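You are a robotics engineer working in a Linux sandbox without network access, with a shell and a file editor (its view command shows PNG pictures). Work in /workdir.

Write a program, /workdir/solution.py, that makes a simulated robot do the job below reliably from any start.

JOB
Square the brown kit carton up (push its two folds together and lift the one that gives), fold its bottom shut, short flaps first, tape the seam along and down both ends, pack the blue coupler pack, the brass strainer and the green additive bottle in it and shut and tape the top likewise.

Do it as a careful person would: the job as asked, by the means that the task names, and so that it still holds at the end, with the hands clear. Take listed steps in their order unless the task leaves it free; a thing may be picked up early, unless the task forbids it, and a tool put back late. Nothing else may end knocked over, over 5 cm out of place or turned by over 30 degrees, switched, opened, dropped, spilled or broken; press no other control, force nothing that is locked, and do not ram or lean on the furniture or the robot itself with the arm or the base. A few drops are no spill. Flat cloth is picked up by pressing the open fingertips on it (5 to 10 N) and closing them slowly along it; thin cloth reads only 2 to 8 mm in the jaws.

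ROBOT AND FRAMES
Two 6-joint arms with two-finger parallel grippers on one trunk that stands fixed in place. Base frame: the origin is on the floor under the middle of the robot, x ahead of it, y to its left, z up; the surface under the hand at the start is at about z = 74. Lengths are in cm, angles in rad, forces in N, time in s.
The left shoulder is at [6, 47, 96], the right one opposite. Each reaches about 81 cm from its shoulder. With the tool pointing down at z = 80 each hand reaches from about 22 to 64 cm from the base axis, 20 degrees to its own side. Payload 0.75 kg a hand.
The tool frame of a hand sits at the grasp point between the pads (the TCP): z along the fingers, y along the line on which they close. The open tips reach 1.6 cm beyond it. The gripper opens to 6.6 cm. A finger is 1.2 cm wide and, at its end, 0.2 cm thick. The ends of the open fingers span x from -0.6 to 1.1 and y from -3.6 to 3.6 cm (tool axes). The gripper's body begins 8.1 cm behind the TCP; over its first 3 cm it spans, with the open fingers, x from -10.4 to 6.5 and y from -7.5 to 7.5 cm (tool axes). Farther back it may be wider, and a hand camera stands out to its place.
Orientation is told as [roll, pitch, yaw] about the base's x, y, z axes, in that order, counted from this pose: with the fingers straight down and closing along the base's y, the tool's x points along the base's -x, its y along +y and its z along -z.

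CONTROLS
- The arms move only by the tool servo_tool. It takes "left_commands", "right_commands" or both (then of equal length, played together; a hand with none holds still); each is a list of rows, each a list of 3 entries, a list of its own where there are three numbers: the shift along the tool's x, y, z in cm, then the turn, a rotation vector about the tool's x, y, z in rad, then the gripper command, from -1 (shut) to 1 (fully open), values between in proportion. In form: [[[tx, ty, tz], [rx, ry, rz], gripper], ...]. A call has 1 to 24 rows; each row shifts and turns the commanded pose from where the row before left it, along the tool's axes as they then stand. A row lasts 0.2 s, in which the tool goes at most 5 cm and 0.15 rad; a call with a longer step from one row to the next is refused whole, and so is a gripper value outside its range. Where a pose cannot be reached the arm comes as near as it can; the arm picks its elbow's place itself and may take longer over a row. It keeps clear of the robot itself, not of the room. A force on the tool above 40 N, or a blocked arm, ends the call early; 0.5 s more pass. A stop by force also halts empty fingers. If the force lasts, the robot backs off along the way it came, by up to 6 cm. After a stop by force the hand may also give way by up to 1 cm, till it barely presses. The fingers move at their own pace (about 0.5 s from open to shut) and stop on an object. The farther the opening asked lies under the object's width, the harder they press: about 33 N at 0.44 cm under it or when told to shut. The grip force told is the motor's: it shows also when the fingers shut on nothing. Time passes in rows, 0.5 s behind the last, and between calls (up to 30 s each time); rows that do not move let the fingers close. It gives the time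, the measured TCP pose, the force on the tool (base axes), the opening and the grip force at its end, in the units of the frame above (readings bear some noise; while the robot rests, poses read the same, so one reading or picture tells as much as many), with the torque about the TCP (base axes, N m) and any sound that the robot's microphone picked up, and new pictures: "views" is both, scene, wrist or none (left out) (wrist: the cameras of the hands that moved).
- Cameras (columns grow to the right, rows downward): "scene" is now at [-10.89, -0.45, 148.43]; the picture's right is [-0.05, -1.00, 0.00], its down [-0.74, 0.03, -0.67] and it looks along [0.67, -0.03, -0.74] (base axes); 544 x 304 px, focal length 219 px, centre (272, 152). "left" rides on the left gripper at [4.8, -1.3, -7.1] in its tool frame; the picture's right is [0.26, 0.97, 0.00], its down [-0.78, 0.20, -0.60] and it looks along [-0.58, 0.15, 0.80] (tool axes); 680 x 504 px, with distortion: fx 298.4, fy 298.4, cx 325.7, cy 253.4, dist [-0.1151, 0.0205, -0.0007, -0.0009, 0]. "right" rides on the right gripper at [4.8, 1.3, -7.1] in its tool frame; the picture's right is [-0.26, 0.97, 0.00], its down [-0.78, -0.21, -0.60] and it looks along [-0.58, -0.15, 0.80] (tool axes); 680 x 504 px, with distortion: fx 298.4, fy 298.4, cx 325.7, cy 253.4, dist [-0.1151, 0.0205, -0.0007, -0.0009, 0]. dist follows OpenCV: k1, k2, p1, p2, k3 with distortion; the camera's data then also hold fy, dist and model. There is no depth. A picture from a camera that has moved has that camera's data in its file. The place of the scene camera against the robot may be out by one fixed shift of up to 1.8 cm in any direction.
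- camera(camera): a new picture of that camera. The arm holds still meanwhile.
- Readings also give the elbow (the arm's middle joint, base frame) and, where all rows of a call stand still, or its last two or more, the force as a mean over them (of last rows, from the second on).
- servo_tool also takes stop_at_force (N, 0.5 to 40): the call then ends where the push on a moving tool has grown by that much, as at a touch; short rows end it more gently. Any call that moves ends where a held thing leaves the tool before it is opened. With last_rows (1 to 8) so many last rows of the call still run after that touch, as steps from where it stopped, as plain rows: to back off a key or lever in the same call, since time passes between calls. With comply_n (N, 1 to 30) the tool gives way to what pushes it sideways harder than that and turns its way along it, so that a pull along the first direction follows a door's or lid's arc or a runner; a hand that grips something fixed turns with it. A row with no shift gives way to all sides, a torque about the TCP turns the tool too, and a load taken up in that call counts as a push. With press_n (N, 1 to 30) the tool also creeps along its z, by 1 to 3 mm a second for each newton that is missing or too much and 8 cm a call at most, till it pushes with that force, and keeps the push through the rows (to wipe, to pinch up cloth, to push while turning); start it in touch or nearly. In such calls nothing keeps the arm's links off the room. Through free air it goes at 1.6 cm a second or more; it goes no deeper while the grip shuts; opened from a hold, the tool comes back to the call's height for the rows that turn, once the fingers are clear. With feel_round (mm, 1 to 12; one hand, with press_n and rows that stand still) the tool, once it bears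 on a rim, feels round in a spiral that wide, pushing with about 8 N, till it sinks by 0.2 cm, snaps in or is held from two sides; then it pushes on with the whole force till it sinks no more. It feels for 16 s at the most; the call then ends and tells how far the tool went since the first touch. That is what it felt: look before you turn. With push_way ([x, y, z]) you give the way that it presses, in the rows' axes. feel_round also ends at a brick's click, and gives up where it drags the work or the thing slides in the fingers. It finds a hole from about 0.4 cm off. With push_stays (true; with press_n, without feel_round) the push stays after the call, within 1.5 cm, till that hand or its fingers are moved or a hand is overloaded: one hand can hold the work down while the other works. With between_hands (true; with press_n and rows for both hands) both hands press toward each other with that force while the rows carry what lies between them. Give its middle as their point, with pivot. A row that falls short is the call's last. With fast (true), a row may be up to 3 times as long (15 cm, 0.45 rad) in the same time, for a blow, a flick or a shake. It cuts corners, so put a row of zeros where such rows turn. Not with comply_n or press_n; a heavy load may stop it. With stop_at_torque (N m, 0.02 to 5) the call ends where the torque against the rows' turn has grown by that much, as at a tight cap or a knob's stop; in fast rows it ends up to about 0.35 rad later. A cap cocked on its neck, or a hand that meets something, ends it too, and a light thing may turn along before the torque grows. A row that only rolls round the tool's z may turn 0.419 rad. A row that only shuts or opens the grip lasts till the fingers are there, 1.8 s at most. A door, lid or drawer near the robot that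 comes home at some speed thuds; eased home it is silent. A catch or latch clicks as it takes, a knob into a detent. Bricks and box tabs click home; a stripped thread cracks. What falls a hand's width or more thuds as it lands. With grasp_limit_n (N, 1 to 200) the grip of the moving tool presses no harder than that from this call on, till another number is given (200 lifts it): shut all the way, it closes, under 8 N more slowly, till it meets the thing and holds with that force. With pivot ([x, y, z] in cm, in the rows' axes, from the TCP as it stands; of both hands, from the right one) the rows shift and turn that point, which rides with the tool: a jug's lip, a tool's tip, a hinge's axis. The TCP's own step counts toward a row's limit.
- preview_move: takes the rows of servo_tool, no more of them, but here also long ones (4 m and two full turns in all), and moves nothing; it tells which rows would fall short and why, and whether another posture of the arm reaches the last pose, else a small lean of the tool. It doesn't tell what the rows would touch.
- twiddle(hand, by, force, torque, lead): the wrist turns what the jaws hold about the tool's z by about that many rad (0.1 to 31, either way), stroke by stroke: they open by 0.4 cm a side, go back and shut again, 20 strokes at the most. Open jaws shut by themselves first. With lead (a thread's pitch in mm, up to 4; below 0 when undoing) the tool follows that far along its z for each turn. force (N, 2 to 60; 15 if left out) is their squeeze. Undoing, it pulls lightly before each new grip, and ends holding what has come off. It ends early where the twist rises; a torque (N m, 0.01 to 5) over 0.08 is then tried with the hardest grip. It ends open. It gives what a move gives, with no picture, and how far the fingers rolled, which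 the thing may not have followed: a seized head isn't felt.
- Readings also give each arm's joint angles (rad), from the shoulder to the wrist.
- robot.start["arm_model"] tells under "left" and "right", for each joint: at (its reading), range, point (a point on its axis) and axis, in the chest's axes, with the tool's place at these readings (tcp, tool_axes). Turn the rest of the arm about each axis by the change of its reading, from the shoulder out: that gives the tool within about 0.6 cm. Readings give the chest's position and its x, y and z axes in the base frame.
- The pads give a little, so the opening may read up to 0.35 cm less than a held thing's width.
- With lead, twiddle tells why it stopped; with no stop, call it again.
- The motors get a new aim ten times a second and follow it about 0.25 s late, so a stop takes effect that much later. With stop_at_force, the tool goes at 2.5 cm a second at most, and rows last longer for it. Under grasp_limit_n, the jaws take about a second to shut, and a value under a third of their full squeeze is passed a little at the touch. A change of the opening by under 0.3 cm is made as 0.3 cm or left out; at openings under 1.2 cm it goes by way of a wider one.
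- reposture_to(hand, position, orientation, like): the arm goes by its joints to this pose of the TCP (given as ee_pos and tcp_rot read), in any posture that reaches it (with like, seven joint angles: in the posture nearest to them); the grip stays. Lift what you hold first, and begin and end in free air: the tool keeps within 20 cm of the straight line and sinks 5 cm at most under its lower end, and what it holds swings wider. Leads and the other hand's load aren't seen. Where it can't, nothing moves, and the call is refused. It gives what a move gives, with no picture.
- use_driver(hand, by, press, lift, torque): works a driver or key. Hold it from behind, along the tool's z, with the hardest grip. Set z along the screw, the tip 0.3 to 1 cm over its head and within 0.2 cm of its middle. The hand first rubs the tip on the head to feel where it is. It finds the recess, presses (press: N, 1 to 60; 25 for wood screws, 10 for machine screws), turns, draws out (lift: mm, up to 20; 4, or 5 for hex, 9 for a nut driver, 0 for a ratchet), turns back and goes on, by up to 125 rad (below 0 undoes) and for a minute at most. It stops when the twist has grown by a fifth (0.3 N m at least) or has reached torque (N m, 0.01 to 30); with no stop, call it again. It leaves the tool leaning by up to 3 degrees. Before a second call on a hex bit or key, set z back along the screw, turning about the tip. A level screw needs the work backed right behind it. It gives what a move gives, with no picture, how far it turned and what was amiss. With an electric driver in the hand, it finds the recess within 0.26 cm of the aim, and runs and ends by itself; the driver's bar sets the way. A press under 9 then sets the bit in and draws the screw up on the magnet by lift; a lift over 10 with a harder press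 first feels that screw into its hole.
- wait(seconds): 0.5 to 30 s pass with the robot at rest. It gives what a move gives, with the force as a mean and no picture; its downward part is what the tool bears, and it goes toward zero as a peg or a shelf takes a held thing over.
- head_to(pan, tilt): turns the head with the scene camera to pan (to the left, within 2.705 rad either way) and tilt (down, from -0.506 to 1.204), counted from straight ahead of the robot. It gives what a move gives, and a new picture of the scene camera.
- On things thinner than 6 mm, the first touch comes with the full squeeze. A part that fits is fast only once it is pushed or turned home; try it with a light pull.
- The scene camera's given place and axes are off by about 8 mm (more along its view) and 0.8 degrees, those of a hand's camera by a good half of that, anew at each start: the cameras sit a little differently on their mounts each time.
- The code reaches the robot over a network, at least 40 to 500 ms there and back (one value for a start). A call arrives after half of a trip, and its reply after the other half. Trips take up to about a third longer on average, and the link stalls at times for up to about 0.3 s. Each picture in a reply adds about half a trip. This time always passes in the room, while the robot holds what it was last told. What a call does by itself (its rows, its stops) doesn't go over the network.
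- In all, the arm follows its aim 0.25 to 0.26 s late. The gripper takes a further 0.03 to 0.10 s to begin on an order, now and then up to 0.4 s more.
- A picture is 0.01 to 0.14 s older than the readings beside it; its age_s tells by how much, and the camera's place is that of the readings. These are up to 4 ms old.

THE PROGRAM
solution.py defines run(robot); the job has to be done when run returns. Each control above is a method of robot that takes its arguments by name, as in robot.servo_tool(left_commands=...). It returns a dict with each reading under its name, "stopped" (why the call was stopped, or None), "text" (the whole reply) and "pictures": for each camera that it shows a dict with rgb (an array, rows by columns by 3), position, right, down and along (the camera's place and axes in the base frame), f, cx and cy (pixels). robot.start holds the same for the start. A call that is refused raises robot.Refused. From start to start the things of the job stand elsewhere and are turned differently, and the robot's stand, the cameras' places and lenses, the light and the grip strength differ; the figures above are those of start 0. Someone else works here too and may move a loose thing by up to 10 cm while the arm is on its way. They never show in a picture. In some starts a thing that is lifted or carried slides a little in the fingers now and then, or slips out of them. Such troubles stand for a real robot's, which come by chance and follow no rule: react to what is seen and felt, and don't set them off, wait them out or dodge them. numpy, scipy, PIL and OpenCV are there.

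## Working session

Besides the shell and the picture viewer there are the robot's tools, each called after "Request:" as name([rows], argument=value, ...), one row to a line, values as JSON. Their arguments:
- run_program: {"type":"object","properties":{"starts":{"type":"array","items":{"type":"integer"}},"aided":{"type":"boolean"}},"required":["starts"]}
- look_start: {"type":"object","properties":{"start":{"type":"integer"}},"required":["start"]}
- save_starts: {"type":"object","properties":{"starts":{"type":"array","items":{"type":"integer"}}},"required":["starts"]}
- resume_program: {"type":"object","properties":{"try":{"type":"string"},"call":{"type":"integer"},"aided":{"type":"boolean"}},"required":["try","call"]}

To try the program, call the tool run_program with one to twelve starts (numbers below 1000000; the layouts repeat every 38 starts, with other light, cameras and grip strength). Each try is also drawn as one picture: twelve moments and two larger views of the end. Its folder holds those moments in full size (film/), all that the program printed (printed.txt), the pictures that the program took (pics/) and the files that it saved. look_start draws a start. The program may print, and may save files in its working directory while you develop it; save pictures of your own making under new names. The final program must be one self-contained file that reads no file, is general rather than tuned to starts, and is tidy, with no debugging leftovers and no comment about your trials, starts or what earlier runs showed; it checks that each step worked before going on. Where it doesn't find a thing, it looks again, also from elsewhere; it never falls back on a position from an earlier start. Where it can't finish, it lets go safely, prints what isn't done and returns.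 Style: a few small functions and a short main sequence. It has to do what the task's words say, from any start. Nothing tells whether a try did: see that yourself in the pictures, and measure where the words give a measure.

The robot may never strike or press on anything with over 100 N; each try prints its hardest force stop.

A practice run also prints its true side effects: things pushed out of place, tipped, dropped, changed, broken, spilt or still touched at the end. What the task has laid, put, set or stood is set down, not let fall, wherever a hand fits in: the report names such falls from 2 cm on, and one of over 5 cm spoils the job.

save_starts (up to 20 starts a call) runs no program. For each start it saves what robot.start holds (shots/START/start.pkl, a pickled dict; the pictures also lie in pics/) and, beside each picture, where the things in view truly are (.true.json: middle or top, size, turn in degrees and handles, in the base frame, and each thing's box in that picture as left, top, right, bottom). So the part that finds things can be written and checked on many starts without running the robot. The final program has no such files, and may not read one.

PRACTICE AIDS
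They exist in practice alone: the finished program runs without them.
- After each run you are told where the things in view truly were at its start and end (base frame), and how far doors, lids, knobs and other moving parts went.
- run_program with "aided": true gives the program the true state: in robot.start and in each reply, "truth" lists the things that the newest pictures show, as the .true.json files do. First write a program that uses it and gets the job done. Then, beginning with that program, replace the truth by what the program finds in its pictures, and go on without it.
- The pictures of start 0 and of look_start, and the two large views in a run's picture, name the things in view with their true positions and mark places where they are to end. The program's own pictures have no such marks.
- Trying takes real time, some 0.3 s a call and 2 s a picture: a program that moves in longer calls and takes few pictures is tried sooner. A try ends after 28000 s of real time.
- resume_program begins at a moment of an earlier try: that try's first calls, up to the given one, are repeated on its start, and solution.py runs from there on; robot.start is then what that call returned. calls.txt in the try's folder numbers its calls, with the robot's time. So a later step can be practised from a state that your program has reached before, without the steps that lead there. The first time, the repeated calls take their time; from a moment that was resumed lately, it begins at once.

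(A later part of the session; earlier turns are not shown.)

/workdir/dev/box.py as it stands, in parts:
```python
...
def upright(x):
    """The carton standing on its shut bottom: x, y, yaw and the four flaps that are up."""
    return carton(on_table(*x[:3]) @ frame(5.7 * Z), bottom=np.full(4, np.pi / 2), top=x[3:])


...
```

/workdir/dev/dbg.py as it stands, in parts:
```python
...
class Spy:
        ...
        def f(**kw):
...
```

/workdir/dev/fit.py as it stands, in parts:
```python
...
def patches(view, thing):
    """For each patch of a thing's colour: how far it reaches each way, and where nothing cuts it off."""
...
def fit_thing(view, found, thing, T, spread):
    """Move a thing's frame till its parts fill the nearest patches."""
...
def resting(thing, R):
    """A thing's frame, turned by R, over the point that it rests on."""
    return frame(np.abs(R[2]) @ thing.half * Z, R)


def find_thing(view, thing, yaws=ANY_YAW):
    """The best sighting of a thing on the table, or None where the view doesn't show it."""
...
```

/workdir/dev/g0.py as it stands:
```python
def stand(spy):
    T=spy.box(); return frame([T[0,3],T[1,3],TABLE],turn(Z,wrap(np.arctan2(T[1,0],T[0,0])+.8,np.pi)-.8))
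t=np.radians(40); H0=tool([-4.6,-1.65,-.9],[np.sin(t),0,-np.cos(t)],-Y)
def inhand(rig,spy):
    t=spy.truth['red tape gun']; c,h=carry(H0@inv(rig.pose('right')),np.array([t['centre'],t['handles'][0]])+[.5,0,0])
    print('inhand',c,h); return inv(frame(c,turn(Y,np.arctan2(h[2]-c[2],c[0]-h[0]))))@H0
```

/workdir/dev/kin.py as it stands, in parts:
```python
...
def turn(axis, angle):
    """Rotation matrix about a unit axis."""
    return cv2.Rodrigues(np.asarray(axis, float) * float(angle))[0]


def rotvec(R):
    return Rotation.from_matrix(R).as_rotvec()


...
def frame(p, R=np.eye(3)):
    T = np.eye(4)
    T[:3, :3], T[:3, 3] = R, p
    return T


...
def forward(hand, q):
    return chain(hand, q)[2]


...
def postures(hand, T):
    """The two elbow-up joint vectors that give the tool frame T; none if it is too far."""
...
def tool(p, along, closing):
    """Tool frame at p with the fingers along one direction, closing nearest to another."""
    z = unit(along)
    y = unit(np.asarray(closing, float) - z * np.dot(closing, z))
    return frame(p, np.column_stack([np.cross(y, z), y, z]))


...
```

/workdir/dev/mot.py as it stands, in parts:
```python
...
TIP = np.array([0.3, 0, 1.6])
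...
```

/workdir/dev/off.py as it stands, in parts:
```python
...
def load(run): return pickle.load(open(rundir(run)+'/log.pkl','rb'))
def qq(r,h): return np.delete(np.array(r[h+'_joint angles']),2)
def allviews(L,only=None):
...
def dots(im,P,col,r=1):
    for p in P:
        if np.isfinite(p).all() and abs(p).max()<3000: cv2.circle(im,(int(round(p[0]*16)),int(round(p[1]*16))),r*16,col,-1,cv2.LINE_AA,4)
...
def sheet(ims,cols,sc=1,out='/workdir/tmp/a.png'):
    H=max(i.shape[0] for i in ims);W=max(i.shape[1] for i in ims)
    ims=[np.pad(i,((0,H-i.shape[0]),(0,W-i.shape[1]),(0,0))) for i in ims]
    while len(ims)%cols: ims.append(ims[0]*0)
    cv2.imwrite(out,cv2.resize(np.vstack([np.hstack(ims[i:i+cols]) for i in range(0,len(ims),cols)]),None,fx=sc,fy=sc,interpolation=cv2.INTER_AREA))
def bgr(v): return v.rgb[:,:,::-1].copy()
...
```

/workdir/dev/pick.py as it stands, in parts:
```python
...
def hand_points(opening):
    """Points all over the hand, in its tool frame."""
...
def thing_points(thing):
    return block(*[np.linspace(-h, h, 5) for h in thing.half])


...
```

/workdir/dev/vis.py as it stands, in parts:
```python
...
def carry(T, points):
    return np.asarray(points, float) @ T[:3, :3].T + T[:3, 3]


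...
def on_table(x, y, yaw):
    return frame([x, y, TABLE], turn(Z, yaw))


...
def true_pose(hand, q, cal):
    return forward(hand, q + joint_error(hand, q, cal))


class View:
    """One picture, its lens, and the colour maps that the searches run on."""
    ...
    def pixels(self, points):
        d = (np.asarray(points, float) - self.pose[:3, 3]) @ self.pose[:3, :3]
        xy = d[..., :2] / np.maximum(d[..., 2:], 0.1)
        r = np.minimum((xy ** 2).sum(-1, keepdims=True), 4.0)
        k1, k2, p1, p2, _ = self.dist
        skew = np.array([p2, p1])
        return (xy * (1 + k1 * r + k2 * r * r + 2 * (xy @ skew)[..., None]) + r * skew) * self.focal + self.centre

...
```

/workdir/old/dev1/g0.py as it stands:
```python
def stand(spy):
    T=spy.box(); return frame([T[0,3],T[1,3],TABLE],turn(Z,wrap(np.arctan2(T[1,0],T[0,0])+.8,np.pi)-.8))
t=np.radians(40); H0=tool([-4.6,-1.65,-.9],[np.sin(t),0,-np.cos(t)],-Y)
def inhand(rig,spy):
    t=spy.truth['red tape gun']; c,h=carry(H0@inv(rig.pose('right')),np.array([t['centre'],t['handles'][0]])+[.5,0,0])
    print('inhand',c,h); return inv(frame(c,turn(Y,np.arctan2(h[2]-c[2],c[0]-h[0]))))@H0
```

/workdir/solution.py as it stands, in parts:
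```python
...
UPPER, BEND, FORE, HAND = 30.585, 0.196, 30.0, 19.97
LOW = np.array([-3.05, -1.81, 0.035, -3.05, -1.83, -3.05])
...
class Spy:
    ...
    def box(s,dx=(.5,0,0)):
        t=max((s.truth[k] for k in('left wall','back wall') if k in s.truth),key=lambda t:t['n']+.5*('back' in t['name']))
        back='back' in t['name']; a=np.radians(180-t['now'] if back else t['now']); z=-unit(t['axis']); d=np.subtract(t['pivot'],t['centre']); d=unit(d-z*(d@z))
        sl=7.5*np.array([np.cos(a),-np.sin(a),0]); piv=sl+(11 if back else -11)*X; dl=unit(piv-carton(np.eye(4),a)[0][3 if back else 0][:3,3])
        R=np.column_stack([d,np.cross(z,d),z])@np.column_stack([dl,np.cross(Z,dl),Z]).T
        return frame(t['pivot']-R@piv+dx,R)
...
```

```bash
cd /workdir && cat > tmp/t.py <<'EOF'
exec(open('/workdir/dev/off.py').read())
from scipy.optimize import differential_evolution as de
import warnings; warnings.simplefilter('ignore')
def build(th,gi,side,p,U):
    P=U@frame([p[0],p[1],.72])@resting(th,turn(Z,p[2])); pt,ax,w=th.grips[gi]
    if th is PACK: pt=.7*Z
    G=tool(carry(P,pt),-Z,side*P[:3,:3]@ax)@frame(0,turn(Y,p[3]))@frame(.75*Z-TIP); return P,G,w
HP={w:hand_points(min(w+1.2,6.6)) for w in(4.8,5.2,2.7,3.2,5.0)}; TP={t.name:thing_points(t) for t in KIT}
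def clear(th,gi,side,p,U,F,H):
    P,G,w=build(th,gi,side,p,U); pts=np.vstack([carry(P,TP[th.name]),carry(G,HP[w]),carry(G,HP[w])+[0,0,4]])
    far=np.linalg.norm(carry(G,-HAND*Z)+[0,0,6]-[6,47,96])-59
    return (np.abs((pts-F[:,None,:3,3])@F[:,:3,:3])-H[:,None]).max(2).min()-max(far,0)
c=[37,-1,-.37]; U=on_table(*c)
for fl in ([0,-.8,0,-.8],[0,-1.15,0,-1.15],[-.8,-.8,-.8,-.8]):
  F,H=upright(np.r_[c,fl]); k=np.arange(12)%3!=1; F,H=F[k],H[k]; print(fl)
  for th,gi in ((PACK,0),(STRAINER,0),(STRAINER,1),(BOTTLE,0)):
    o=[]
    for cx in (-7,-5,-3,0,3,5,7):
        r=de(lambda p:-clear(th,gi,1,np.r_[cx,p],U,F,H),[(-5,5),(-np.pi,np.pi),(-.65,.65)],popsize=12,maxiter=22,polish=False,seed=1,tol=0)
        o.append('%d:%.1f(%.1f,%d,%d)'%(cx,-r.fun,r.x[0],*np.degrees(r.x[1:])))
    print('  ',th.name[:5],gi,*o)
EOF
python3 tmp/t.py
```

```text
[0, -0.8, 0, -0.8]
   blue  0 -7:0.1(-1.5,0,15) -5:0.6(-2.3,-145,-27) -3:0.9(-1.0,-41,-8) 0:1.3(1.1,50,-8) 3:0.9(-0.7,-57,-8) 5:0.6(-2.3,-35,-27) 7:0.1(-3.7,-52,-37)
   brass 0 -7:0.1(-0.6,85,-2) -5:0.4(0.8,53,0) -3:1.3(-3.2,-16,-27) 0:1.6(3.1,171,-23) 3:0.9(2.4,146,-27) 5:1.0(-3.1,32,-35) 7:0.2(0.5,-90,23)
   brass 1 -7:0.2(-1.7,30,31) -5:0.6(3.4,108,-15) -3:1.0(-3.0,-130,-11) 0:1.1(-2.0,-48,-12) 3:1.1(-1.9,-48,-12) 5:1.2(-2.7,-51,-16) 7:0.6(-3.4,-54,-26)
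   green 0 -7:0.8(-1.4,16,21) -5:1.3(-1.2,22,12) -3:1.9(-0.2,37,0) 0:1.7(0.3,40,-5) 3:1.7(-0.5,145,3) 5:1.3(1.2,-156,13) 7:0.9(2.6,-151,25)
[0, -1.15, 0, -1.15]
   blue  0 -7:0.1(0.6,0,18) -5:0.6(1.5,-42,5) -3:1.2(-0.0,51,0) 0:1.6(1.3,89,-6) 3:0.9(-1.5,-54,-13) 5:0.5(-1.9,-49,-25) 7:0.1(-0.9,-31,-28)
   brass 0 -7:0.0(-0.5,-88,-12) -5:0.4(0.8,48,-1) -3:1.3(-3.0,-17,-25) 0:2.2(2.8,178,-17) 3:1.2(-1.2,31,-13) 5:1.0(-3.0,32,-34) 7:0.3(1.6,-70,14)
   brass 1 -7:0.3(0.3,0,28) -5:1.2(2.7,126,-15) -3:1.4(2.6,123,-10) 0:1.2(3.5,87,-9) 3:1.4(-2.6,-56,-10) 5:1.3(-2.8,-58,-12) 7:0.6(-3.3,-53,-26)
   green 0 -7:1.1(-3.5,-136,-37) -5:1.4(1.4,-19,13) -3:2.0(0.3,-35,2) 0:2.5(-2.5,-90,-8) 3:1.9(-0.7,136,4) 5:1.4(0.5,-172,11) 7:0.9(0.1,-178,19)
[-0.8, -0.8, -0.8, -0.8]
   blue  0 -7:0.1(-2.2,32,16) -5:1.0(1.5,131,-15) -3:1.3(1.1,128,-9) 0:1.2(1.2,50,-9) 3:1.0(1.6,45,-17) 5:1.0(-1.6,-46,-15) 7:0.1(-2.4,-30,-27)
   brass 0 -7:0.1(1.7,74,21) -5:0.7(-2.9,-35,-35) -3:1.2(-3.0,-18,-26) 0:1.6(3.1,171,-23) 3:1.0(2.9,147,-33) 5:1.0(-3.1,32,-35) 7:0.3(-1.9,-109,19)
   brass 1 -7:0.5(3.3,127,-19) -5:1.2(2.5,129,-15) -3:0.9(1.0,134,-7) 0:1.2(-2.1,-49,-12) 3:1.3(-2.5,-50,-14) 5:1.3(-2.7,-52,-15) 7:0.6(-3.4,-55,-25)
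   green 0 -7:1.3(-0.6,9,10) -5:1.6(1.1,141,-13) -3:1.9(-0.2,37,0) 0:1.9(0.2,-36,0) 3:1.7(-0.5,144,3) 5:1.6(-1.1,-37,-13) 7:1.2(-1.0,-14,-16)
```

```bash
cd /workdir && cat > tmp/arr.py <<'EOF'
exec(open('/workdir/dev/off.py').read())
c=[37,-1,-.37]; U=on_table(*c); F,H=upright(np.r_[c,0,-.85,0,-.85]); k=np.arange(12)%3!=1; F,H=F[k],H[k]
def build(th,gi,p):
    P=U@frame([p[0],p[1],.72])@resting(th,turn(Z,p[2])); pt,ax,w=th.grips[gi]
    if th is PACK: pt=.6*Z
    G=tool(carry(P,pt),-Z,p[4]*P[:3,:3]@ax)@frame(0,turn(Y,p[3]))@frame(.75*Z-TIP); return P,G,w
HP={w:hand_points(min(w+1.2,6.6)) for w in(4.8,5.2,2.7,3.2,5.0)}; TP={t.name:thing_points(t) for t in KIT}; TP[STRAINER.name]=STRAINER.parts[0]
def rm(pts,F,H): return (np.abs((pts-F[:,None,:3,3])@F[:,:3,:3])-H[:,None]).max(2).min()
rng=np.random.default_rng(0); C={}
def ev(th,gi,p):
    P,G,w=build(th,gi,p); a=carry(P,TP[th.name]); h=carry(G,HP[w]); far=np.linalg.norm(carry(G,-HAND*Z)+[0,0,8]-[6,47,96])-58.5
    return min(rm(np.vstack([a,h,h+[0,0,4]]),F,H),1.6)-max(far,0),P,a,h[h[:,2]<83]
for th in KIT:
    pool=[]
    for trial in range(260):
        gi=0 if th is PACK else rng.integers(2); p=np.array([rng.uniform(-8,8),rng.uniform(-5,5),rng.uniform(-3.14,3.14),.16*rng.integers(-4,5),rng.choice([-1,1])]); b=ev(th,gi,p)
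        for it in range(130):
            q=p+np.r_[rng.normal(size=3)*[.5,.4,.15],.16*rng.choice([-1,0,0,0,1]),0]
            if abs(q[3])>.65: continue
            e=ev(th,gi,q)
            if e[0]>min(b[0],1.05)-.03:
                p,b=q,e
                if e[0]>.75: pool.append((e,gi,q))
    rng.shuffle(pool); C[th.name]=pool[:1500]; print(th.name,len(pool))
def pair(A,B,ta,tb):
    # clearance of B (item + hand) from placed A
    FA=np.array([a[0][1] for a in A]); HA=np.array(ta.half); M=np.zeros((len(A),len(B)),np.float32)
    for j,b in enumerate(B):
        pts=np.vstack([b[0][2][2::5] if tb is not STRAINER else b[0][2],b[0][3]])
        M[:,j]=np.linalg.norm(np.maximum(np.abs((pts-FA[:,None,:3,3])@FA[:,:3,:3])-HA,0),axis=2).min(1)
    return M+.25
own={t.name:np.array([a[0][0] for a in C[t.name]]) for t in KIT}
M={(a.name,b.name):pair(C[a.name],C[b.name],a,b) for a,b in((PACK,STRAINER),(STRAINER,PACK),(PACK,BOTTLE),(STRAINER,BOTTLE))}
for a,b in ((PACK,STRAINER),(STRAINER,PACK)):
    a,b,d=a.name,b.name,BOTTLE.name
    S=np.minimum(M[a,b],np.minimum(own[a][:,None],own[b])); res=[]
    for f in np.argsort(-S.ravel())[:20000]:
        i,j=np.unravel_index(f,S.shape); t=np.minimum.reduce([M[a,d][i],M[b,d][j],own[d]]); res.append((min(S[i,j],t.max()),i,j,t.argmax()))
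    for r in sorted(res)[::-1][:30:6]: print('%.2f'%r[0],*['%s g%d %s %.1f'%(n[:5],C[n][k][1],C[n][k][2],own[n][k]) for n,k in zip((a,b,d),r[1:])])
EOF
time python3 tmp/arr.py
```

```text
blue coupler pack 423
brass strainer 716
green additive bottle 2735
0.97 blue  g0 [ 0.99  1.66  0.78 -0.32  1.  ] 1.0 brass g0 [ 2.45 -3.8   0.16 -0.48  1.  ] 1.0 green g0 [-5.38 -3.47 -2.26 -0.64  1.  ] 1.1
0.91 blue  g0 [-0.6   1.61  0.76 -0.32  1.  ] 0.9 brass g0 [ 0.94 -3.82  0.15 -0.48  1.  ] 1.0 green g0 [ 5.73 -1.66  2.75  0.32  1.  ] 1.1
0.90 blue  g0 [-1.76 -4.31 -1.55 -0.32  1.  ] 0.9 brass g0 [-3.26  3.81  0.25 -0.32 -1.  ] 0.9 green g1 [ 3.87  0.12 -1.55  0.16  1.  ] 1.3
0.90 blue  g0 [-1.76 -4.31 -1.55 -0.32  1.  ] 0.9 brass g0 [-1.86  3.34 -0.03 -0.32 -1.  ] 1.0 green g1 [ 3.87  0.12 -1.55  0.16  1.  ] 1.3
0.90 blue  g0 [-1.76 -4.31 -1.55 -0.32  1.  ] 0.9 brass g0 [-1.09  3.74 -0.18 -0.32 -1.  ] 1.2 green g1 [ 3.87  0.12 -1.55  0.16  1.  ] 1.3
0.91 brass g0 [-0.56  3.95 -0.1  -0.32 -1.  ] 1.1 blue  g0 [ 2.48 -4.31 -1.58 -0.48  1.  ] 0.9 green g0 [-4.29 -1.05  0.5   0.16  1.  ] 1.4
0.91 brass g0 [-0.56  3.94 -0.14 -0.32 -1.  ] 1.1 blue  g0 [ 2.48 -4.31 -1.58 -0.48  1.  ] 0.9 green g0 [-4.29 -1.05  0.5   0.16  1.  ] 1.4
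0.91 brass g0 [-1.12  3.79 -0.05 -0.32 -1.  ] 1.2 blue  g0 [ 2.48 -4.31 -1.58 -0.48  1.  ] 0.9 green g0 [-4.29 -1.05  0.5   0.16  1.  ] 1.4
0.91 brass g0 [-1.85  3.4  -0.08 -0.32 -1.  ] 1.0 blue  g0 [ 2.48 -4.31 -1.58 -0.48  1.  ] 0.9 green g0 [-4.57 -1.15  0.6   0.16  1.  ] 1.2
0.90 brass g0 [ 4.97 -3.27  0.51 -0.64  1.  ] 0.9 blue  g0 [-2.45 -1.14  1.6  -0.16 -1.  ] 0.9 green g0 [ 3.47  3.01  0.89 -0.48  1.  ] 1.2
real	0m39.811s
user	0m38.984s
sys	0m0.518s
```

```bash
cd /workdir && python3 - <<'EOF'
s=open('tmp/arr.py').read()
s=s.replace("F,H=F[k],H[k]\n","F,H=F[k]@frame(-2*Y),H[k]+[.5,2,0]\n",1).replace("range(260)","range(330)").replace("range(130)","range(220)").replace("[:30:6]","[:120:15]")
open('tmp/arr.py','w').write(s)
EOF
time python3 tmp/arr.py
```

```text
blue coupler pack 1853
brass strainer 2878
green additive bottle 11705
1.06 blue  g0 [-2.1   1.35 -2.24 -0.16 -1.  ] 1.1 brass g1 [ 2.8  -2.41  2.13 -0.48 -1.  ] 1.2 green g0 [ 5.89  1.87 -2.73  0.32  1.  ] 1.1
1.02 blue  g0 [-2.06  1.09  4.09 -0.16 -1.  ] 1.1 brass g1 [ 2.8  -2.41  2.13 -0.48 -1.  ] 1.2 green g0 [ 5.89  1.87 -2.73  0.32  1.  ] 1.1
1.00 blue  g0 [-2.1   0.99  0.86 -0.16  1.  ] 1.2 brass g1 [ 2.8  -2.41  2.13 -0.48 -1.  ] 1.2 green g1 [ 2.9  -2.    0.49 -0.32  1.  ] 1.0
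0.99 blue  g0 [-0.91 -1.32  2.2  -0.16 -1.  ] 1.1 brass g0 [-0.46  4.56 -0.33 -0.48 -1.  ] 1.0 green g0 [ 5.89  1.87 -2.73  0.32  1.  ] 1.1
0.98 blue  g0 [-2.05  1.09  0.97 -0.16  1.  ] 1.1 brass g1 [ 2.8  -2.41  2.13 -0.48 -1.  ] 1.2 green g0 [ 5.89  1.87 -2.73  0.32  1.  ] 1.1
0.96 blue  g0 [-0.15  1.58  0.82 -0.32  1.  ] 1.0 brass g0 [ 0.64 -4.18  0.   -0.48  1.  ] 1.0 green g0 [ 6.03 -1.61 -3.5   0.32  1.  ] 1.1
0.95 blue  g0 [ 0.12 -1.4  -0.93 -0.16  1.  ] 1.1 brass g0 [ 0.66  4.6  -0.36 -0.48 -1.  ] 1.0 green g0 [ 5.89  1.87 -2.73  0.32  1.  ] 1.1
0.94 blue  g0 [ 2.57  1.7   0.77 -0.32  1.  ] 0.9 brass g0 [ 1.54 -3.93 -3.04 -0.32 -1.  ] 1.1 green g0 [-4.81 -3.07  0.89 -0.48 -1.  ] 1.3
1.13 brass g1 [ 5.43 -2.92 -0.9  -0.32  1.  ] 1.1 blue  g0 [-2.1   1.35 -2.24 -0.16 -1.  ] 1.1 green g0 [ 3.25 -1.15 -0.58  0.16 -1.  ] 1.4
1.10 brass g1 [ 5.43 -2.92 -0.9  -0.32  1.  ] 1.1 blue  g0 [-1.2   1.33  0.94 -0.16  1.  ] 1.1 green g1 [ 3.94 -0.61 -2.05  0.16  1.  ] 1.2
1.10 brass g1 [ 5.43 -2.92 -0.9  -0.32  1.  ] 1.1 blue  g0 [-1.69  1.11 -2.21 -0.16 -1.  ] 1.2 green g1 [ 3.94 -0.61 -2.05  0.16  1.  ] 1.2
1.10 brass g1 [ 5.43 -2.92 -0.9  -0.32  1.  ] 1.1 blue  g0 [-1.48  0.93 -2.24 -0.16 -1.  ] 1.1 green g1 [ 3.94 -0.61 -2.05  0.16  1.  ] 1.2
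1.10 brass g1 [ 5.38 -2.94 -0.92 -0.32  1.  ] 1.1 blue  g0 [-2.06  1.09  4.09 -0.16 -1.  ] 1.1 green g1 [ 3.94 -0.61 -2.05  0.16  1.  ] 1.2
1.10 brass g1 [ 5.38 -2.94 -0.92 -0.32  1.  ] 1.1 blue  g0 [-1.59  0.97  4.04 -0.16 -1.  ] 1.1 green g1 [ 3.94 -0.61 -2.05  0.16  1.  ] 1.2
1.10 brass g1 [ 5.38 -2.94 -0.92 -0.32  1.  ] 1.1 blue  g0 [-1.72  1.04  0.86 -0.16  1.  ] 1.2 green g1 [ 3.94 -0.61 -2.05  0.16  1.  ] 1.2
1.09 brass g1 [ 5.4  -2.96 -0.94 -0.32  1.  ] 1.1 blue  g0 [-1.74  1.25  0.92 -0.16  1.  ] 1.2 green g1 [ 3.94 -0.61 -2.05  0.16  1.  ] 1.2
real	1m33.793s
user	1m30.922s
sys	0m2.576s
```

```bash
cd /workdir && python3 - <<'EOF'
s=open('tmp/arr.py').read()
s=s.replace("[2::5]","[1::5]").replace("-max(far,0),P","-max(far,0)-max(abs((postures('left',G) or [LOW*0])[0][5])-2.3,0),P")
a=s.index("    for r in sorted(res)")
s=s[:a]+'''    th={t.name:t for t in KIT}; done=[]
    def score(E):
        v=[e[0] for e in E]
        for i,j in((0,1),(0,2),(1,2)): v.append(pair([[E[i]]],[[E[j]]],th[(a,b,d)[i]],th[(a,b,d)[j]])[0,0])
        v=np.array(v); return -np.log(np.exp(-8*v).sum())/8,v
    for r in sorted(res)[::-1]:
        G=[C[n][k][1] for n,k in zip((a,b,d),r[1:])]; P=[C[n][k][2] for n,k in zip((a,b,d),r[1:])]; key=np.array(P)[:,:2]
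        if any(np.abs(key-o).max()<2.5 for o in done): continue
        done.append(key); E=[ev(th[n],g,p) for n,g,p in zip((a,b,d),G,P)]; sc=score(E)
        for it in range(3000):
            i=it%3; q=P[i]+np.r_[rng.normal(size=3)*[.2,.2,.05],0,0]; E2=list(E); E2[i]=ev(th[(a,b,d)[i]],G[i],q); s2=score(E2)
            if s2[0]>sc[0]: sc,E,P[i]=s2,E2,q
        print(sc[1],*['%s g%d %s'%(n[:3],g,p) for n,g,p in zip((a,b,d),G,P)])
        if len(done)>5: break
'''
open('tmp/arr.py','w').write(s)
EOF
time python3 tmp/arr.py
```

```text
blue coupler pack 1812
brass strainer 2441
green additive bottle 10071
[0.98 1.15 1.12 1.07 1.38 1.61] blu g0 [-0.61  1.69  0.76 -0.32  1.  ] bra g0 [-0.11 -4.07  0.01 -0.48  1.  ] gre g0 [-6.98 -3.47 -2.35 -0.64  1.  ]
[0.97 1.13 1.23 1.09 1.31 2.05] blu g0 [ 2.5   1.67  0.77 -0.32  1.  ] bra g0 [ 0.97 -4.05  3.14 -0.32 -1.  ] gre g1 [-5.01 -0.09  1.57  0.16  1.  ]
[0.98 1.09 1.13 1.14 2.89 2.02] blu g0 [ 0.09  1.68  0.76 -0.32  1.  ] bra g0 [-1.43 -4.12 -3.14 -0.32 -1.  ] gre g0 [ 5.85 -3.48 -0.77 -0.64  1.  ]
[0.99 1.06 1.06 1.13 1.99 2.79] blu g0 [ 1.25  1.61  0.8  -0.32  1.  ] bra g0 [ 3.03 -3.59  0.24 -0.48  1.  ] gre g1 [-5.53 -3.37 -0.69 -0.64  1.  ]
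[0.97 1.1  1.31 1.16 1.48 3.75] blu g0 [-2.9  -1.7  -2.39 -0.32  1.  ] bra g0 [-1.35  4.1  -0.   -0.32 -1.  ] gre g0 [ 4.8  -3.08  2.24 -0.48 -1.  ]
[0.96 1.07 1.16 1.18 2.15 1.96] blu g0 [-2.81 -1.68 -2.39 -0.32  1.  ] bra g0 [-1.28  4.14 -0.   -0.32 -1.  ] gre g0 [ 5.96  1.73 -2.72  0.32  1.  ]
[1.04 1.19 1.12 1.29 2.77 1.44] bra g1 [ 3.21  4.02  0.88 -0.32  1.  ] blu g0 [-2.05 -1.28 -0.91 -0.16  1.  ] gre g0 [ 6.44 -3.45 -0.85 -0.64  1.  ]
[1.06 1.   1.12 1.58 3.79 1.6 ] bra g1 [-3.91 -4.   -2.26 -0.32  1.  ] blu g0 [ 2.7   1.57  0.81 -0.32  1.  ] gre g0 [ 6.57 -3.48 -0.77 -0.64  1.  ]
[1.06 1.   1.31 1.41 1.54 2.06] bra g1 [ 3.06  4.    0.9  -0.32  1.  ] blu g0 [-3.32 -1.58  0.81 -0.32 -1.  ] gre g0 [ 4.78 -3.1   2.23 -0.48 -1.  ]
[1.13 0.98 1.13 1.38 1.25 1.22] bra g1 [ 3.98 -3.16  2.17 -0.64 -1.  ] blu g0 [-2.52  1.12  1.57 -0.16  1.  ] gre g0 [ 3.76  3.48  0.77 -0.64  1.  ]
[1.   1.23 1.07 1.23 3.62 1.32] bra g0 [ 4.68 -4.2  -2.68 -0.48 -1.  ] blu g0 [-0.28  1.24  0.92 -0.16  1.  ] gre g1 [-6.03 -3.38 -0.69 -0.64  1.  ]
[1.   1.07 1.16 1.46 1.87 1.2 ] bra g0 [ 4.51 -4.21 -2.69 -0.48 -1.  ] blu g0 [-3.1  -1.22 -2.12 -0.16  1.  ] gre g0 [ 4.62  2.8   0.76 -0.48  1.  ]
real	1m56.598s
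user	1m53.590s
sys	0m2.357s
```

```bash
cd /workdir
sed -n '/^def main/,/^RESUME/p' runs/020_start19/solution.py | cut -c1-260 | head -14; ls runs | tail -8; grep -h -A3 "rail\|stops so far" runs/048_start19/printed.txt | head; python3 - <<'EOF'
exec(open('/workdir/dev/off.py').read())
for r in (36,44,47,49):
    L=load(r)
    for e in L:
        if e['r'].get('stopped'): print(r,e['n'],e['r']['stopped'],[ (k,v) for k,v in e['r'].items() if 'stops' in k])
o=[]
for s in range(38):
    T={t['name']:t for f in glob.glob(f'/workdir/shots/{s}/pics/*.true.json') for t in json.load(open(f))['things']}
    g=lambda n:('%3.0f %3.0f %4.0f'%(*T[n]['centre'][:2],T[n]['yaw']) if n in T else ' '*12)
    print('%2d'%s,*[g(n) for n in('brown kit carton','red tape gun','blue coupler pack','brass strainer','green additive bottle')],sep='|')
EOF
```

```text
def main(rig,spy):
    def FF():
        t=spy.truth['back wall']; a=np.array(t['axis']); yaw=np.arctan2(a[1],a[0])+np.pi/2
        R=turn(Z,yaw); p=np.array(t['pivot'])-26*R[:,0]; return frame([p[0]+.5,p[1],TABLE],R)
    def P(p,lean,s):
        a=np.radians(lean); return F@tool(p,[s*np.sin(a),0,-np.cos(a)],-X)@frame(-TIP)
    rig.grip.update(left=-1,right=-1)
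    at=lambda h:carry(inv(F)@rig.pose(h),TIP)
    sq=lambda f,l,r:{'left':f*F[:3,0]-l*Z,'right':-f*F[:3,0]-r*Z}
    for ll,rl,f in [(34,27,22),(40,27,22),(36,22,22),(36,31,22),(36,26,12),(36,17,22)]:
        F=FF()
        rig.move(speed=10,left=[P([-11.7,0,2],ll,1),P([-11.7,0,1],ll,1)],right=[P([27.2,0,3],rl,-1),P([27.2,0,1],rl,-1)])
        rig.move(speed=2,left=P([-11.7,0,-.2],ll,1),right=P([27.2,0,-.2],rl,-1),rest=1); lz,rz=at('left')[2],at('right')[2]+.35
        rig.move(speed=2,right=P([27.2,0,rz],rl,-1)); rig.trim('right')
048_start19
049_start19
050_start19
051_start19
052_start18
052_start3
052_start30
052_start7
36 96 stopped in row 2 (right hand): the held thing left the tool; the commanded pose is now the measured one []
49 156 stopped in row 6 (right hand): the force on the tool passed its limit at 40 N (the readings are from after the stop); the commanded pose is now the measured one [('stops so far', '1, the hardest at 40 N')]
49 162 stopped in row 9 (left hand): the arm was blocked (hand on something outside); the commanded pose is now the measured one [('stops so far', '2, the hardest at 40 N')]
 0| 39 -15  -91|            | 55  22  148| 32  17 -129| 45  13    0
 1| 46 -10  -77|            | 36  28  -98| 37  16 -108| 53  14   85
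 2| 44  -7  -65| 46 -44    5| 35  26  -92| 43  18   28| 54  11  151
 3| 46 -12  -84|            | 63   8   50| 47  14  -69| 31  22   95
 4| 44  -1  -81|            | 40  26  -65| 53  34   45| 52  19  180
 5| 39 -14  -88|            | 65  23   32| 44  18   62| 42   8  -43
 6| 38  -4  -62|            | 52  24 -122| 57   2  -99| 63  12   47
 7| 42 -27 -103| 36 -64    5| 44  17   71| 44   6   60| 52  -3   -9
 8| 36 -11  -57| 41 -49    5| 42  12  -65| 31  11   66| 58  -1    2
 9| 38 -10  -72|            | 44  10   85| 30   9 -158| 48  20  177
10| 34  -4  -59| 41 -44    5| 47  26 -142| 32  24  -14| 37  16  124
11| 42  -9  -89|            | 39  13   75| 34  25  104| 55  12   18
12| 42 -21 -107| 46 -59    5| 54   2  137| 44  -1   12| 36   5  -37
13| 45 -18  -90|            | 52   2  -94| 37   3  -90| 61   7  -62
14| 39   5  -61|            | 48  31  -74| 39  26   99| 54  15  168
15|            |            | 49   6 -127| 37   8 -141| 33  -5  -38
16| 50 -11  -88| 46 -44    5| 35   6  -16| 52  33  -65| 57  24 -177
17| 51 -19  -68|            | 50  19   82| 45   0  -58| 33  -7  -50
18| 30 -11  -87|            | 62  17 -153| 35  12   16| 51  -7   47
19| 40  -8  -90|            | 54  27  -37| 57   8  121| 30  18  127
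20| 43 -16 -105|            | 28   9  168| 51  18   53| 43  10 -120
21| 43  -8  -64|            | 39  14   79| 42  29  144| 47  16   73
22| 33  -0  -83| 41 -44    5| 57  27 -142| 36  18  127| 50   9   59
23| 42  -8  -67|            | 52  21 -119| 65  27   13| 30  18  120
24| 36 -12  -84|            | 56   7  -71| 33   4   66| 45   7   66
25| 36  -5 -101| 41 -44    5| 46  22 -160| 39  13 -139| 29  20 -165
26| 42 -15 -110|            | 37   6   -8| 57  19   11| 50  11  105
27| 46  -8  -76|            | 63  10   70| 28   6 -111| 43  16   71
28|            |            | 53   8  -37| 35  13  141| 52  22  173
29| 40 -21  -65| 46 -59    5| 39  21    1| 62  10  121| 39   0  -56
30| 41  -4  -90| 41 -39    5| 62  28   45| 39  30    1| 46  23  -98
31| 40 -12  -71|            | 54  29 -105| 37  19   99| 37  10  174
32| 51 -14  -82|            | 46  26   34| 36  15   37| 46  10 -160
33| 46 -19  -67|            | 60  17  -53| 57   1 -164| 43  13  176
34| 40  -8  -98| 41 -49    5| 41  27   -9| 46  16  167| 59  17 -157
35| 44 -10 -115|            | 33  17   -6| 58  21  -94| 57  14 -160
36| 38 -10 -111| 41 -49    5| 54  14   20| 31  14  119| 43  14   38
37| 46 -11  -95| 41 -49    5| 54  14   87| 31  13 -171| 42  11  141
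```

```bash
cd /workdir && grep -l "drag" dev/e*.py; head -c 1500 dev/e2.py; echo; head -c 1300 dev/e3.py
```

```text
dev/e6.py
def main(rig,spy):
    for h in SIDE:
        rig.reply=spy.reposture_to(hand=h,position=[34,SIDE[h]*22,102],orientation=[0,0,0]); print(rig.reply['text'][:60],rig.read_pose(h)[:3,3],rig.reply[h+'_tcp_rot'],rig.reply[h+'_wrist_force'])
        rig.aim[h]=frame([34,SIDE[h]*22,102],DOWN); rig.goal[h]=inverse(h,rig.aim[h],rig.joints(h))
    spy.head_to(pan=-0.1,tilt=0.9)
    print(spy.camera(camera='scene').keys())
    c=np.array(spy.truth['back wall']['centre'])+[0,7,0]
    rng=np.random.default_rng(0)
    for i in range(26):
        tg={}
        for h in SIDE:
            while 1:
                eye=np.array([rng.uniform(22,54),SIDE[h]*rng.uniform(16,36)-6,rng.uniform(97,122)])
                T=gaze(h,eye,c,rng.uniform(-3,3))
                qs=[q for q in postures(h,T) if (q>LOW+.1).all() and (q<HIGH-.1).all() and q[2]>.6 and abs(q[4])>.3 and q[4]>0]
                if qs and all(forward(h,q)[2,3]>88 and forward(h,q)[0,3]<58 and SIDE[h]*(forward(h,q)[1,3]+6)>7 for q in np.linspace(rig.goal[h],qs[0],8)): break
            tg[h]=qs[0]
        rig.move(views='wrist',**tg)
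        print(*[(1000*(rig.joints(h)-rig.goal[h])).astype(int) for h in SIDE],*[rig.pose(h)[:3,3]-rig.target(h)[:3,3] for h in SIDE])

def corner(F,p,lean,side):
    a=np.radians(lean)
    return F@tool(p,[side*np.sin(a),0,-np.cos(a)],side*Y)@frame([0.3,0,-1.6])
def main(rig,spy):
    rig.grip.update(left=.4,right=.4)
    def FF():
        t=spy.truth['brown kit carton']; return frame([t['centre'][0]+.5,t['centre'][1],TABLE],turn(Z,np.radians(t['yaw'])))
    at=lambda h:carry(inv(F)@rig.pose(h),[-.3,0,1.6])
    for ll,lz,rl,rz in [(8,.3,20,.7),(0,.25,0,.3),(15,.5,20,.85),(8,.3,20,1.0),(25,.75,20,.7)]:
        F=FF(); want={'left':np.array([-11.6,0,lz]),'right':np.array([26.6,0,rz])}; lean={'left':ll,'right':rl}
        off={h:np.zeros(3) for h in SIDE}
        T=lambda h,d=0:corner(F,want[h]+off[h]+d*Z,lean[h],SIDE[h])
        rig.move(speed=8,**{h:[T(h,2),T(h)] for h in SIDE}); rig.trim('left','right',within=.12)
        print('VARIANT',ll,lz,rl,rz)
        for k in range(9):
            for h in SIDE:
                off[h][1:]+=np.clip((want[h]-at(h))[1:]*[1,.5],-.5,.5); off[h][0]+=SIDE[h]*(1.0 if k==0 else .4)
            ok=rig.move(speed=3,rest=2,**{h:T(h) for h in SIDE})
            f=[F[:3,:3].T@rig.reply[h+'_wrist_force'] for h in SIDE]; a=spy.truth['left wall']['now']
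            if k%2==0 or not ok or a>2.3: print(spy.n,a,spy.truth['brown kit carton']['tilt'],at('left'),at('right'),*np.round(f))
     
```

```bash
cd /workdir && head -c 1100 dev/e6.py
```

```text
def main(rig,spy):
    def FF():
        t=spy.truth['back wall']; a=np.array(t['axis']); yaw=np.arctan2(a[1],a[0])+np.pi/2
        R=turn(Z,yaw); p=np.array(t['pivot'])-26*R[:,0]; return frame([p[0]+.5,p[1],TABLE],R)
    F=FF()
    def P(p,lean,s):
        a=np.radians(lean); return F@tool(p,[s*np.sin(a),0,-np.cos(a)],-X)@frame([-0.3,0,-1.6])
    rig.grip.update(left=-1,right=1)
    rig.move(right=[P([9,0,5],0,1),P([9,0,1.8],0,1)],left=P([-14,0,14],10,1),speed=12); rig.trim('right')
    rig.move(right=P([9,0,.75],0,1),speed=2,rest=1); spy.state('press')
    rig.move(right=P([7,5,.75],0,1),speed=4,rest=1); spy.state('drag')
    rig.move(right=P([7,5,8],0,1),speed=8,rest=1,views='both'); spy.state('up'); rig.grip['right']=-1
    at=lambda h:carry(inv(F)@rig.pose(h),[.3,0,1.6])
    for ll,rl in [(22,22),(27,27),(17,17)]:
        F=FF(); want={'left':np.array([-12.2,0,.3]),'right':np.array([27.2,0,.3])}; lean={'left':ll,'right':rl}
        off={h:np.zeros(3) for h in SIDE}
        T=lambda h,d=0:P(want[h]+off[h]+d*Z,lean[h],SIDE[h])
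        rig.move(speed=10,**{h:[T(h,3),T(h)] for h in 
```

```bash
cd /workdir && cat > tmp/t.py <<'EOF'
exec(open('/workdir/dev/off.py').read())
exec(open('/workdir/dev/g0.py').read())
L=load(45); ims=[]
for v in allviews(L):
    if v.n<114 or v.name=='left' or v.n>124: continue
    P=true_pose('right',qq(v.reply,'right'),v.rig['cal']['right']); s=fit_thing(v,patches(v,GUN),GUN,P@inv(H0)@np.eye(4),[1,.1,1,.02,.2,.02])
    D=H0@inv(P)@s.frame; t=v.truth.get('red tape gun'); c,h=carry(H0@inv(P),np.array([t['centre'],t['handles'][0]])+[.5,0,0])
    print(v.n,v.name,round(s.misfit,2),s.sure.sum(1),D[:3,3],np.degrees(rotvec(D[:3,:3])),'true',c,np.degrees(np.arctan2(h[2]-c[2],c[0]-h[0])).round(1))
    im=bgr(v)
    for p in GUN.parts: dots(im,v.pixels(carry(s.frame,p)),(0,255,255),1+(v.name!='scene'))
    ims.append(im if v.name!='scene' else cv2.resize(im[20:188,190:416],None,fx=3,fy=3))
sheet(ims[:6],3,.8)
EOF
python3 tmp/t.py
```

```text
115 right 0.23 [ 9. 14.] [0.63 0.1  0.1 ] [-0.99 -2.68  0.81] true [0.04 0.01 0.01] 0.1
116 scene 0.21 [24.  6.] [ 1.26 -0.02  0.04] [-0.64  2.14  1.58] true [ 0.16 -0.14  0.05] 0.8
116 right 0.22 [ 9. 14.] [0.85 0.13 0.04] [-1.25 -4.75  0.92] true [ 0.16 -0.14  0.05] 0.8
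118 right 0.21 [ 9. 13.] [ 0.62  0.03 -0.28] [-1.14  0.23  0.88] true [0.17 0.06 0.03] 3.5
119 right 0.21 [ 9. 13.] [ 0.68  0.07 -0.23] [-1.17 -0.12  0.67] true [ 0.21  0.13 -0.01] 2.9
121 scene 0.32 [24. 14.] [ 0.43  0.04 -0.02] [1.37 2.8  1.08] true [0.15 0.07 0.07] 3.0
121 right 0.21 [ 9. 13.] [ 0.59  0.05 -0.24] [-1.17 -0.    0.84] true [0.15 0.07 0.07] 3.0
124 scene 0.44 [24. 18.] [ 0.6   0.06 -0.06] [0.99 3.69 2.9 ] true [ 0.28  0.05 -0.03] 3.4
124 right 0.22 [ 8. 13.] [ 0.72  0.04 -0.23] [-1.27  0.26  1.1 ] true [ 0.28  0.05 -0.03] 3.4
```

View /workdir/tmp/a.png

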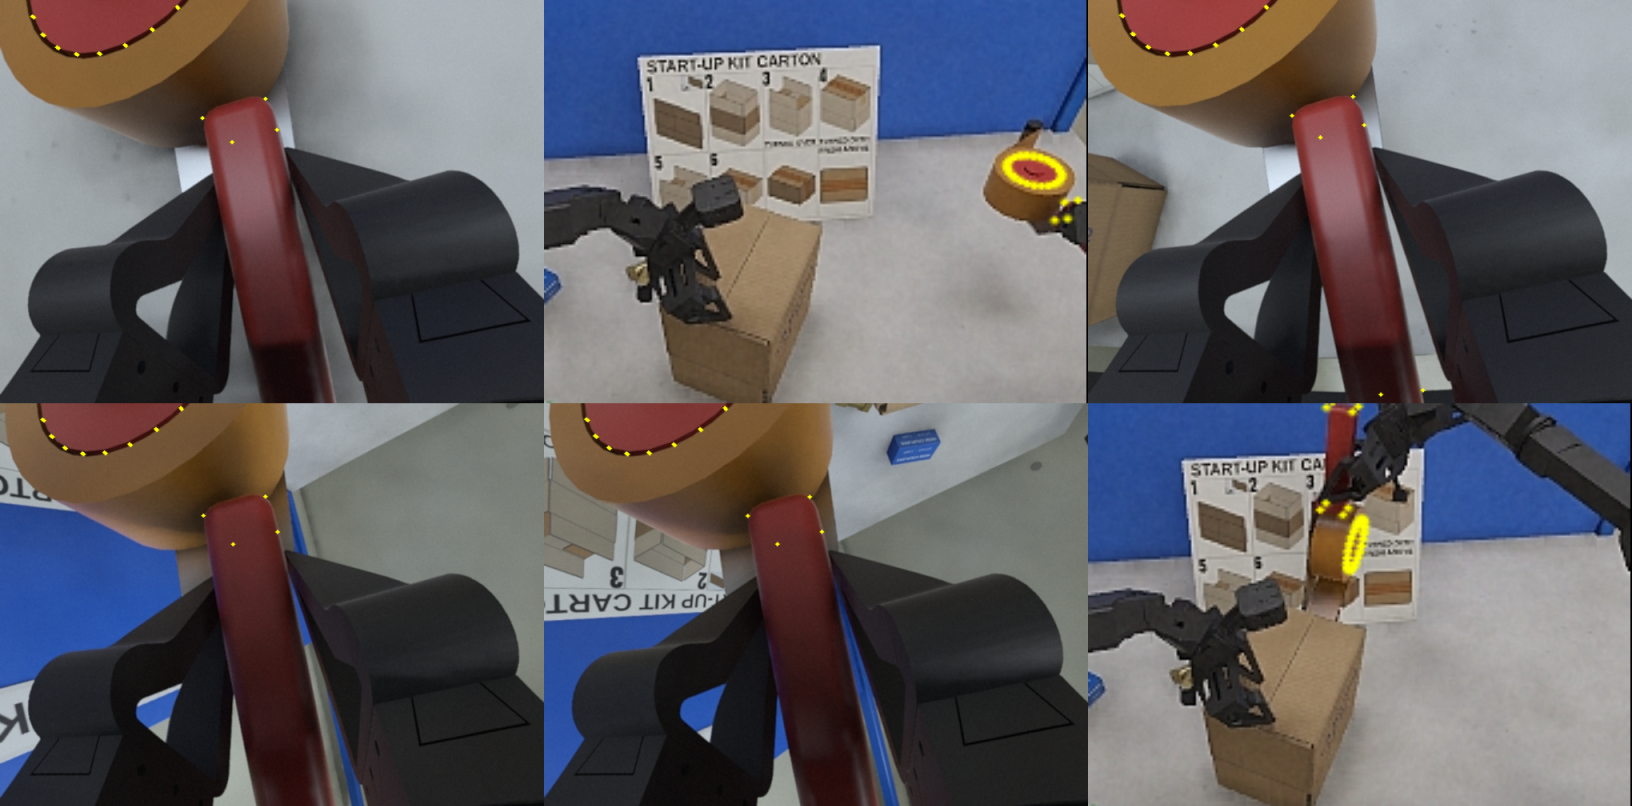

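```bash
cd /workdir && python3 - <<'EOF'
exec(open('/workdir/dev/off.py').read())
for s in (30,7,18):
    L=load('52.%d'%s)
    q=qq(L[12]['r'],'right'); print(s,q,L[13]['r']['text'][:400]); T=forward('right',q); print(postures('right',frame(-10*Z)@T))
L=load(45)
for e in L:
    if e.get('n') in(113,115,116,118,129): print(e['n'],qq(e['r'],'right'),qq(e['r'],'left'))
for s in range(38):
    st=pickle.load(open(f'/workdir/shots/{s}/start.pkl','rb')); v=View('scene',st['pictures']['scene'],None); g=find_thing(v,GUN); print(s,g and g.frame[:2,3].round(),end='; ')
EOF
```

```text
30 [ 0.28 -0.11  2.64 -1.56  0.07 -1.5 ] right hand would fall short: row 1 (row 1: the arm can't take that pose from this posture; short by 9.6 cm and 0.0 rad; another posture of the arm reaches the last pose)
[array([ 0.28,  0.37,  2.66, -3.  ,  0.51, -0.05]), array([ 0.28,  0.37,  2.66,  0.14, -0.51,  3.09])]
7 [-0.94  0.02  2.48  1.09  0.57  1.14] every row is in reach
[array([-0.94,  0.41,  2.5 ,  1.79,  0.51,  0.34]), array([-0.94,  0.41,  2.5 , -1.35, -0.51, -2.8 ])]
18 [-0.68  0.01  2.48  1.22  0.45  1.28] every row is in reach
[array([-0.68,  0.41,  2.5 ,  2.06,  0.49,  0.35]), array([-0.68,  0.41,  2.5 , -1.08, -0.49, -2.79])]
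113 [-0.31 -0.44  2.43  0.48  0.59  2.34] [ 1.    0.48  1.4   0.31  0.74 -0.66]
115 [-0.32  0.41  2.64  2.67  0.66  0.01] [ 1.    0.48  1.4   0.31  0.74 -0.66]
116 [-0.28 -0.29  2.39  0.56  0.48  2.27] [ 1.    0.48  1.4   0.31  0.74 -0.66]
118 [ 0.35  0.59  0.63  0.58  1.25 -0.74] [ 1.    0.48  1.4   0.31  0.74 -0.66]
129 [ 0.69  0.18  1.32  0.25  0.89 -0.58] [ 1.    0.48  1.41  0.31  0.74 -0.66]
0 [ 49. -53.]; 1 [ 41. -50.]; 2 [ 49. -44.]; 3 [ 49. -59.]; 4 [ 51. -42.]; 5 [ 45. -53.]; 6 [ 47. -52.]; 7 [ 36. -60.]; 8 [ 41. -49.]; 9 [ 42. -51.]; 10 [ 42. -43.]; 11 [ 46. -40.]; 12 [ 47. -57.]; 13 [ 46. -59.]; 14 [ 40. -48.]; 15 [ 47. -63.]; 16 [ 48. -45.]; 17 [ 48. -66.]; 18 [ 41. -62.]; 19 [ 45. -49.]; 20 [ 41. -61.]; 21 [ 42. -48.]; 22 [ 42. -43.]; 23 [ 48. -46.]; 24 [ 46. -52.]; 25 [ 41. -44.]; 26 [ 43. -59.]; 27 [ 41. -58.]; 28 [ 47. -53.]; 29 [ 48. -59.]; 30 [ 40. -36.]; 31 [ 40. -50.]; 32 [ 47. -54.]; 33 [ 52. -59.]; 34 [ 42. -47.]; 35 [ 43. -48.]; 36 [ 44. -52.]; 37 [ 42. -48.]; 
```

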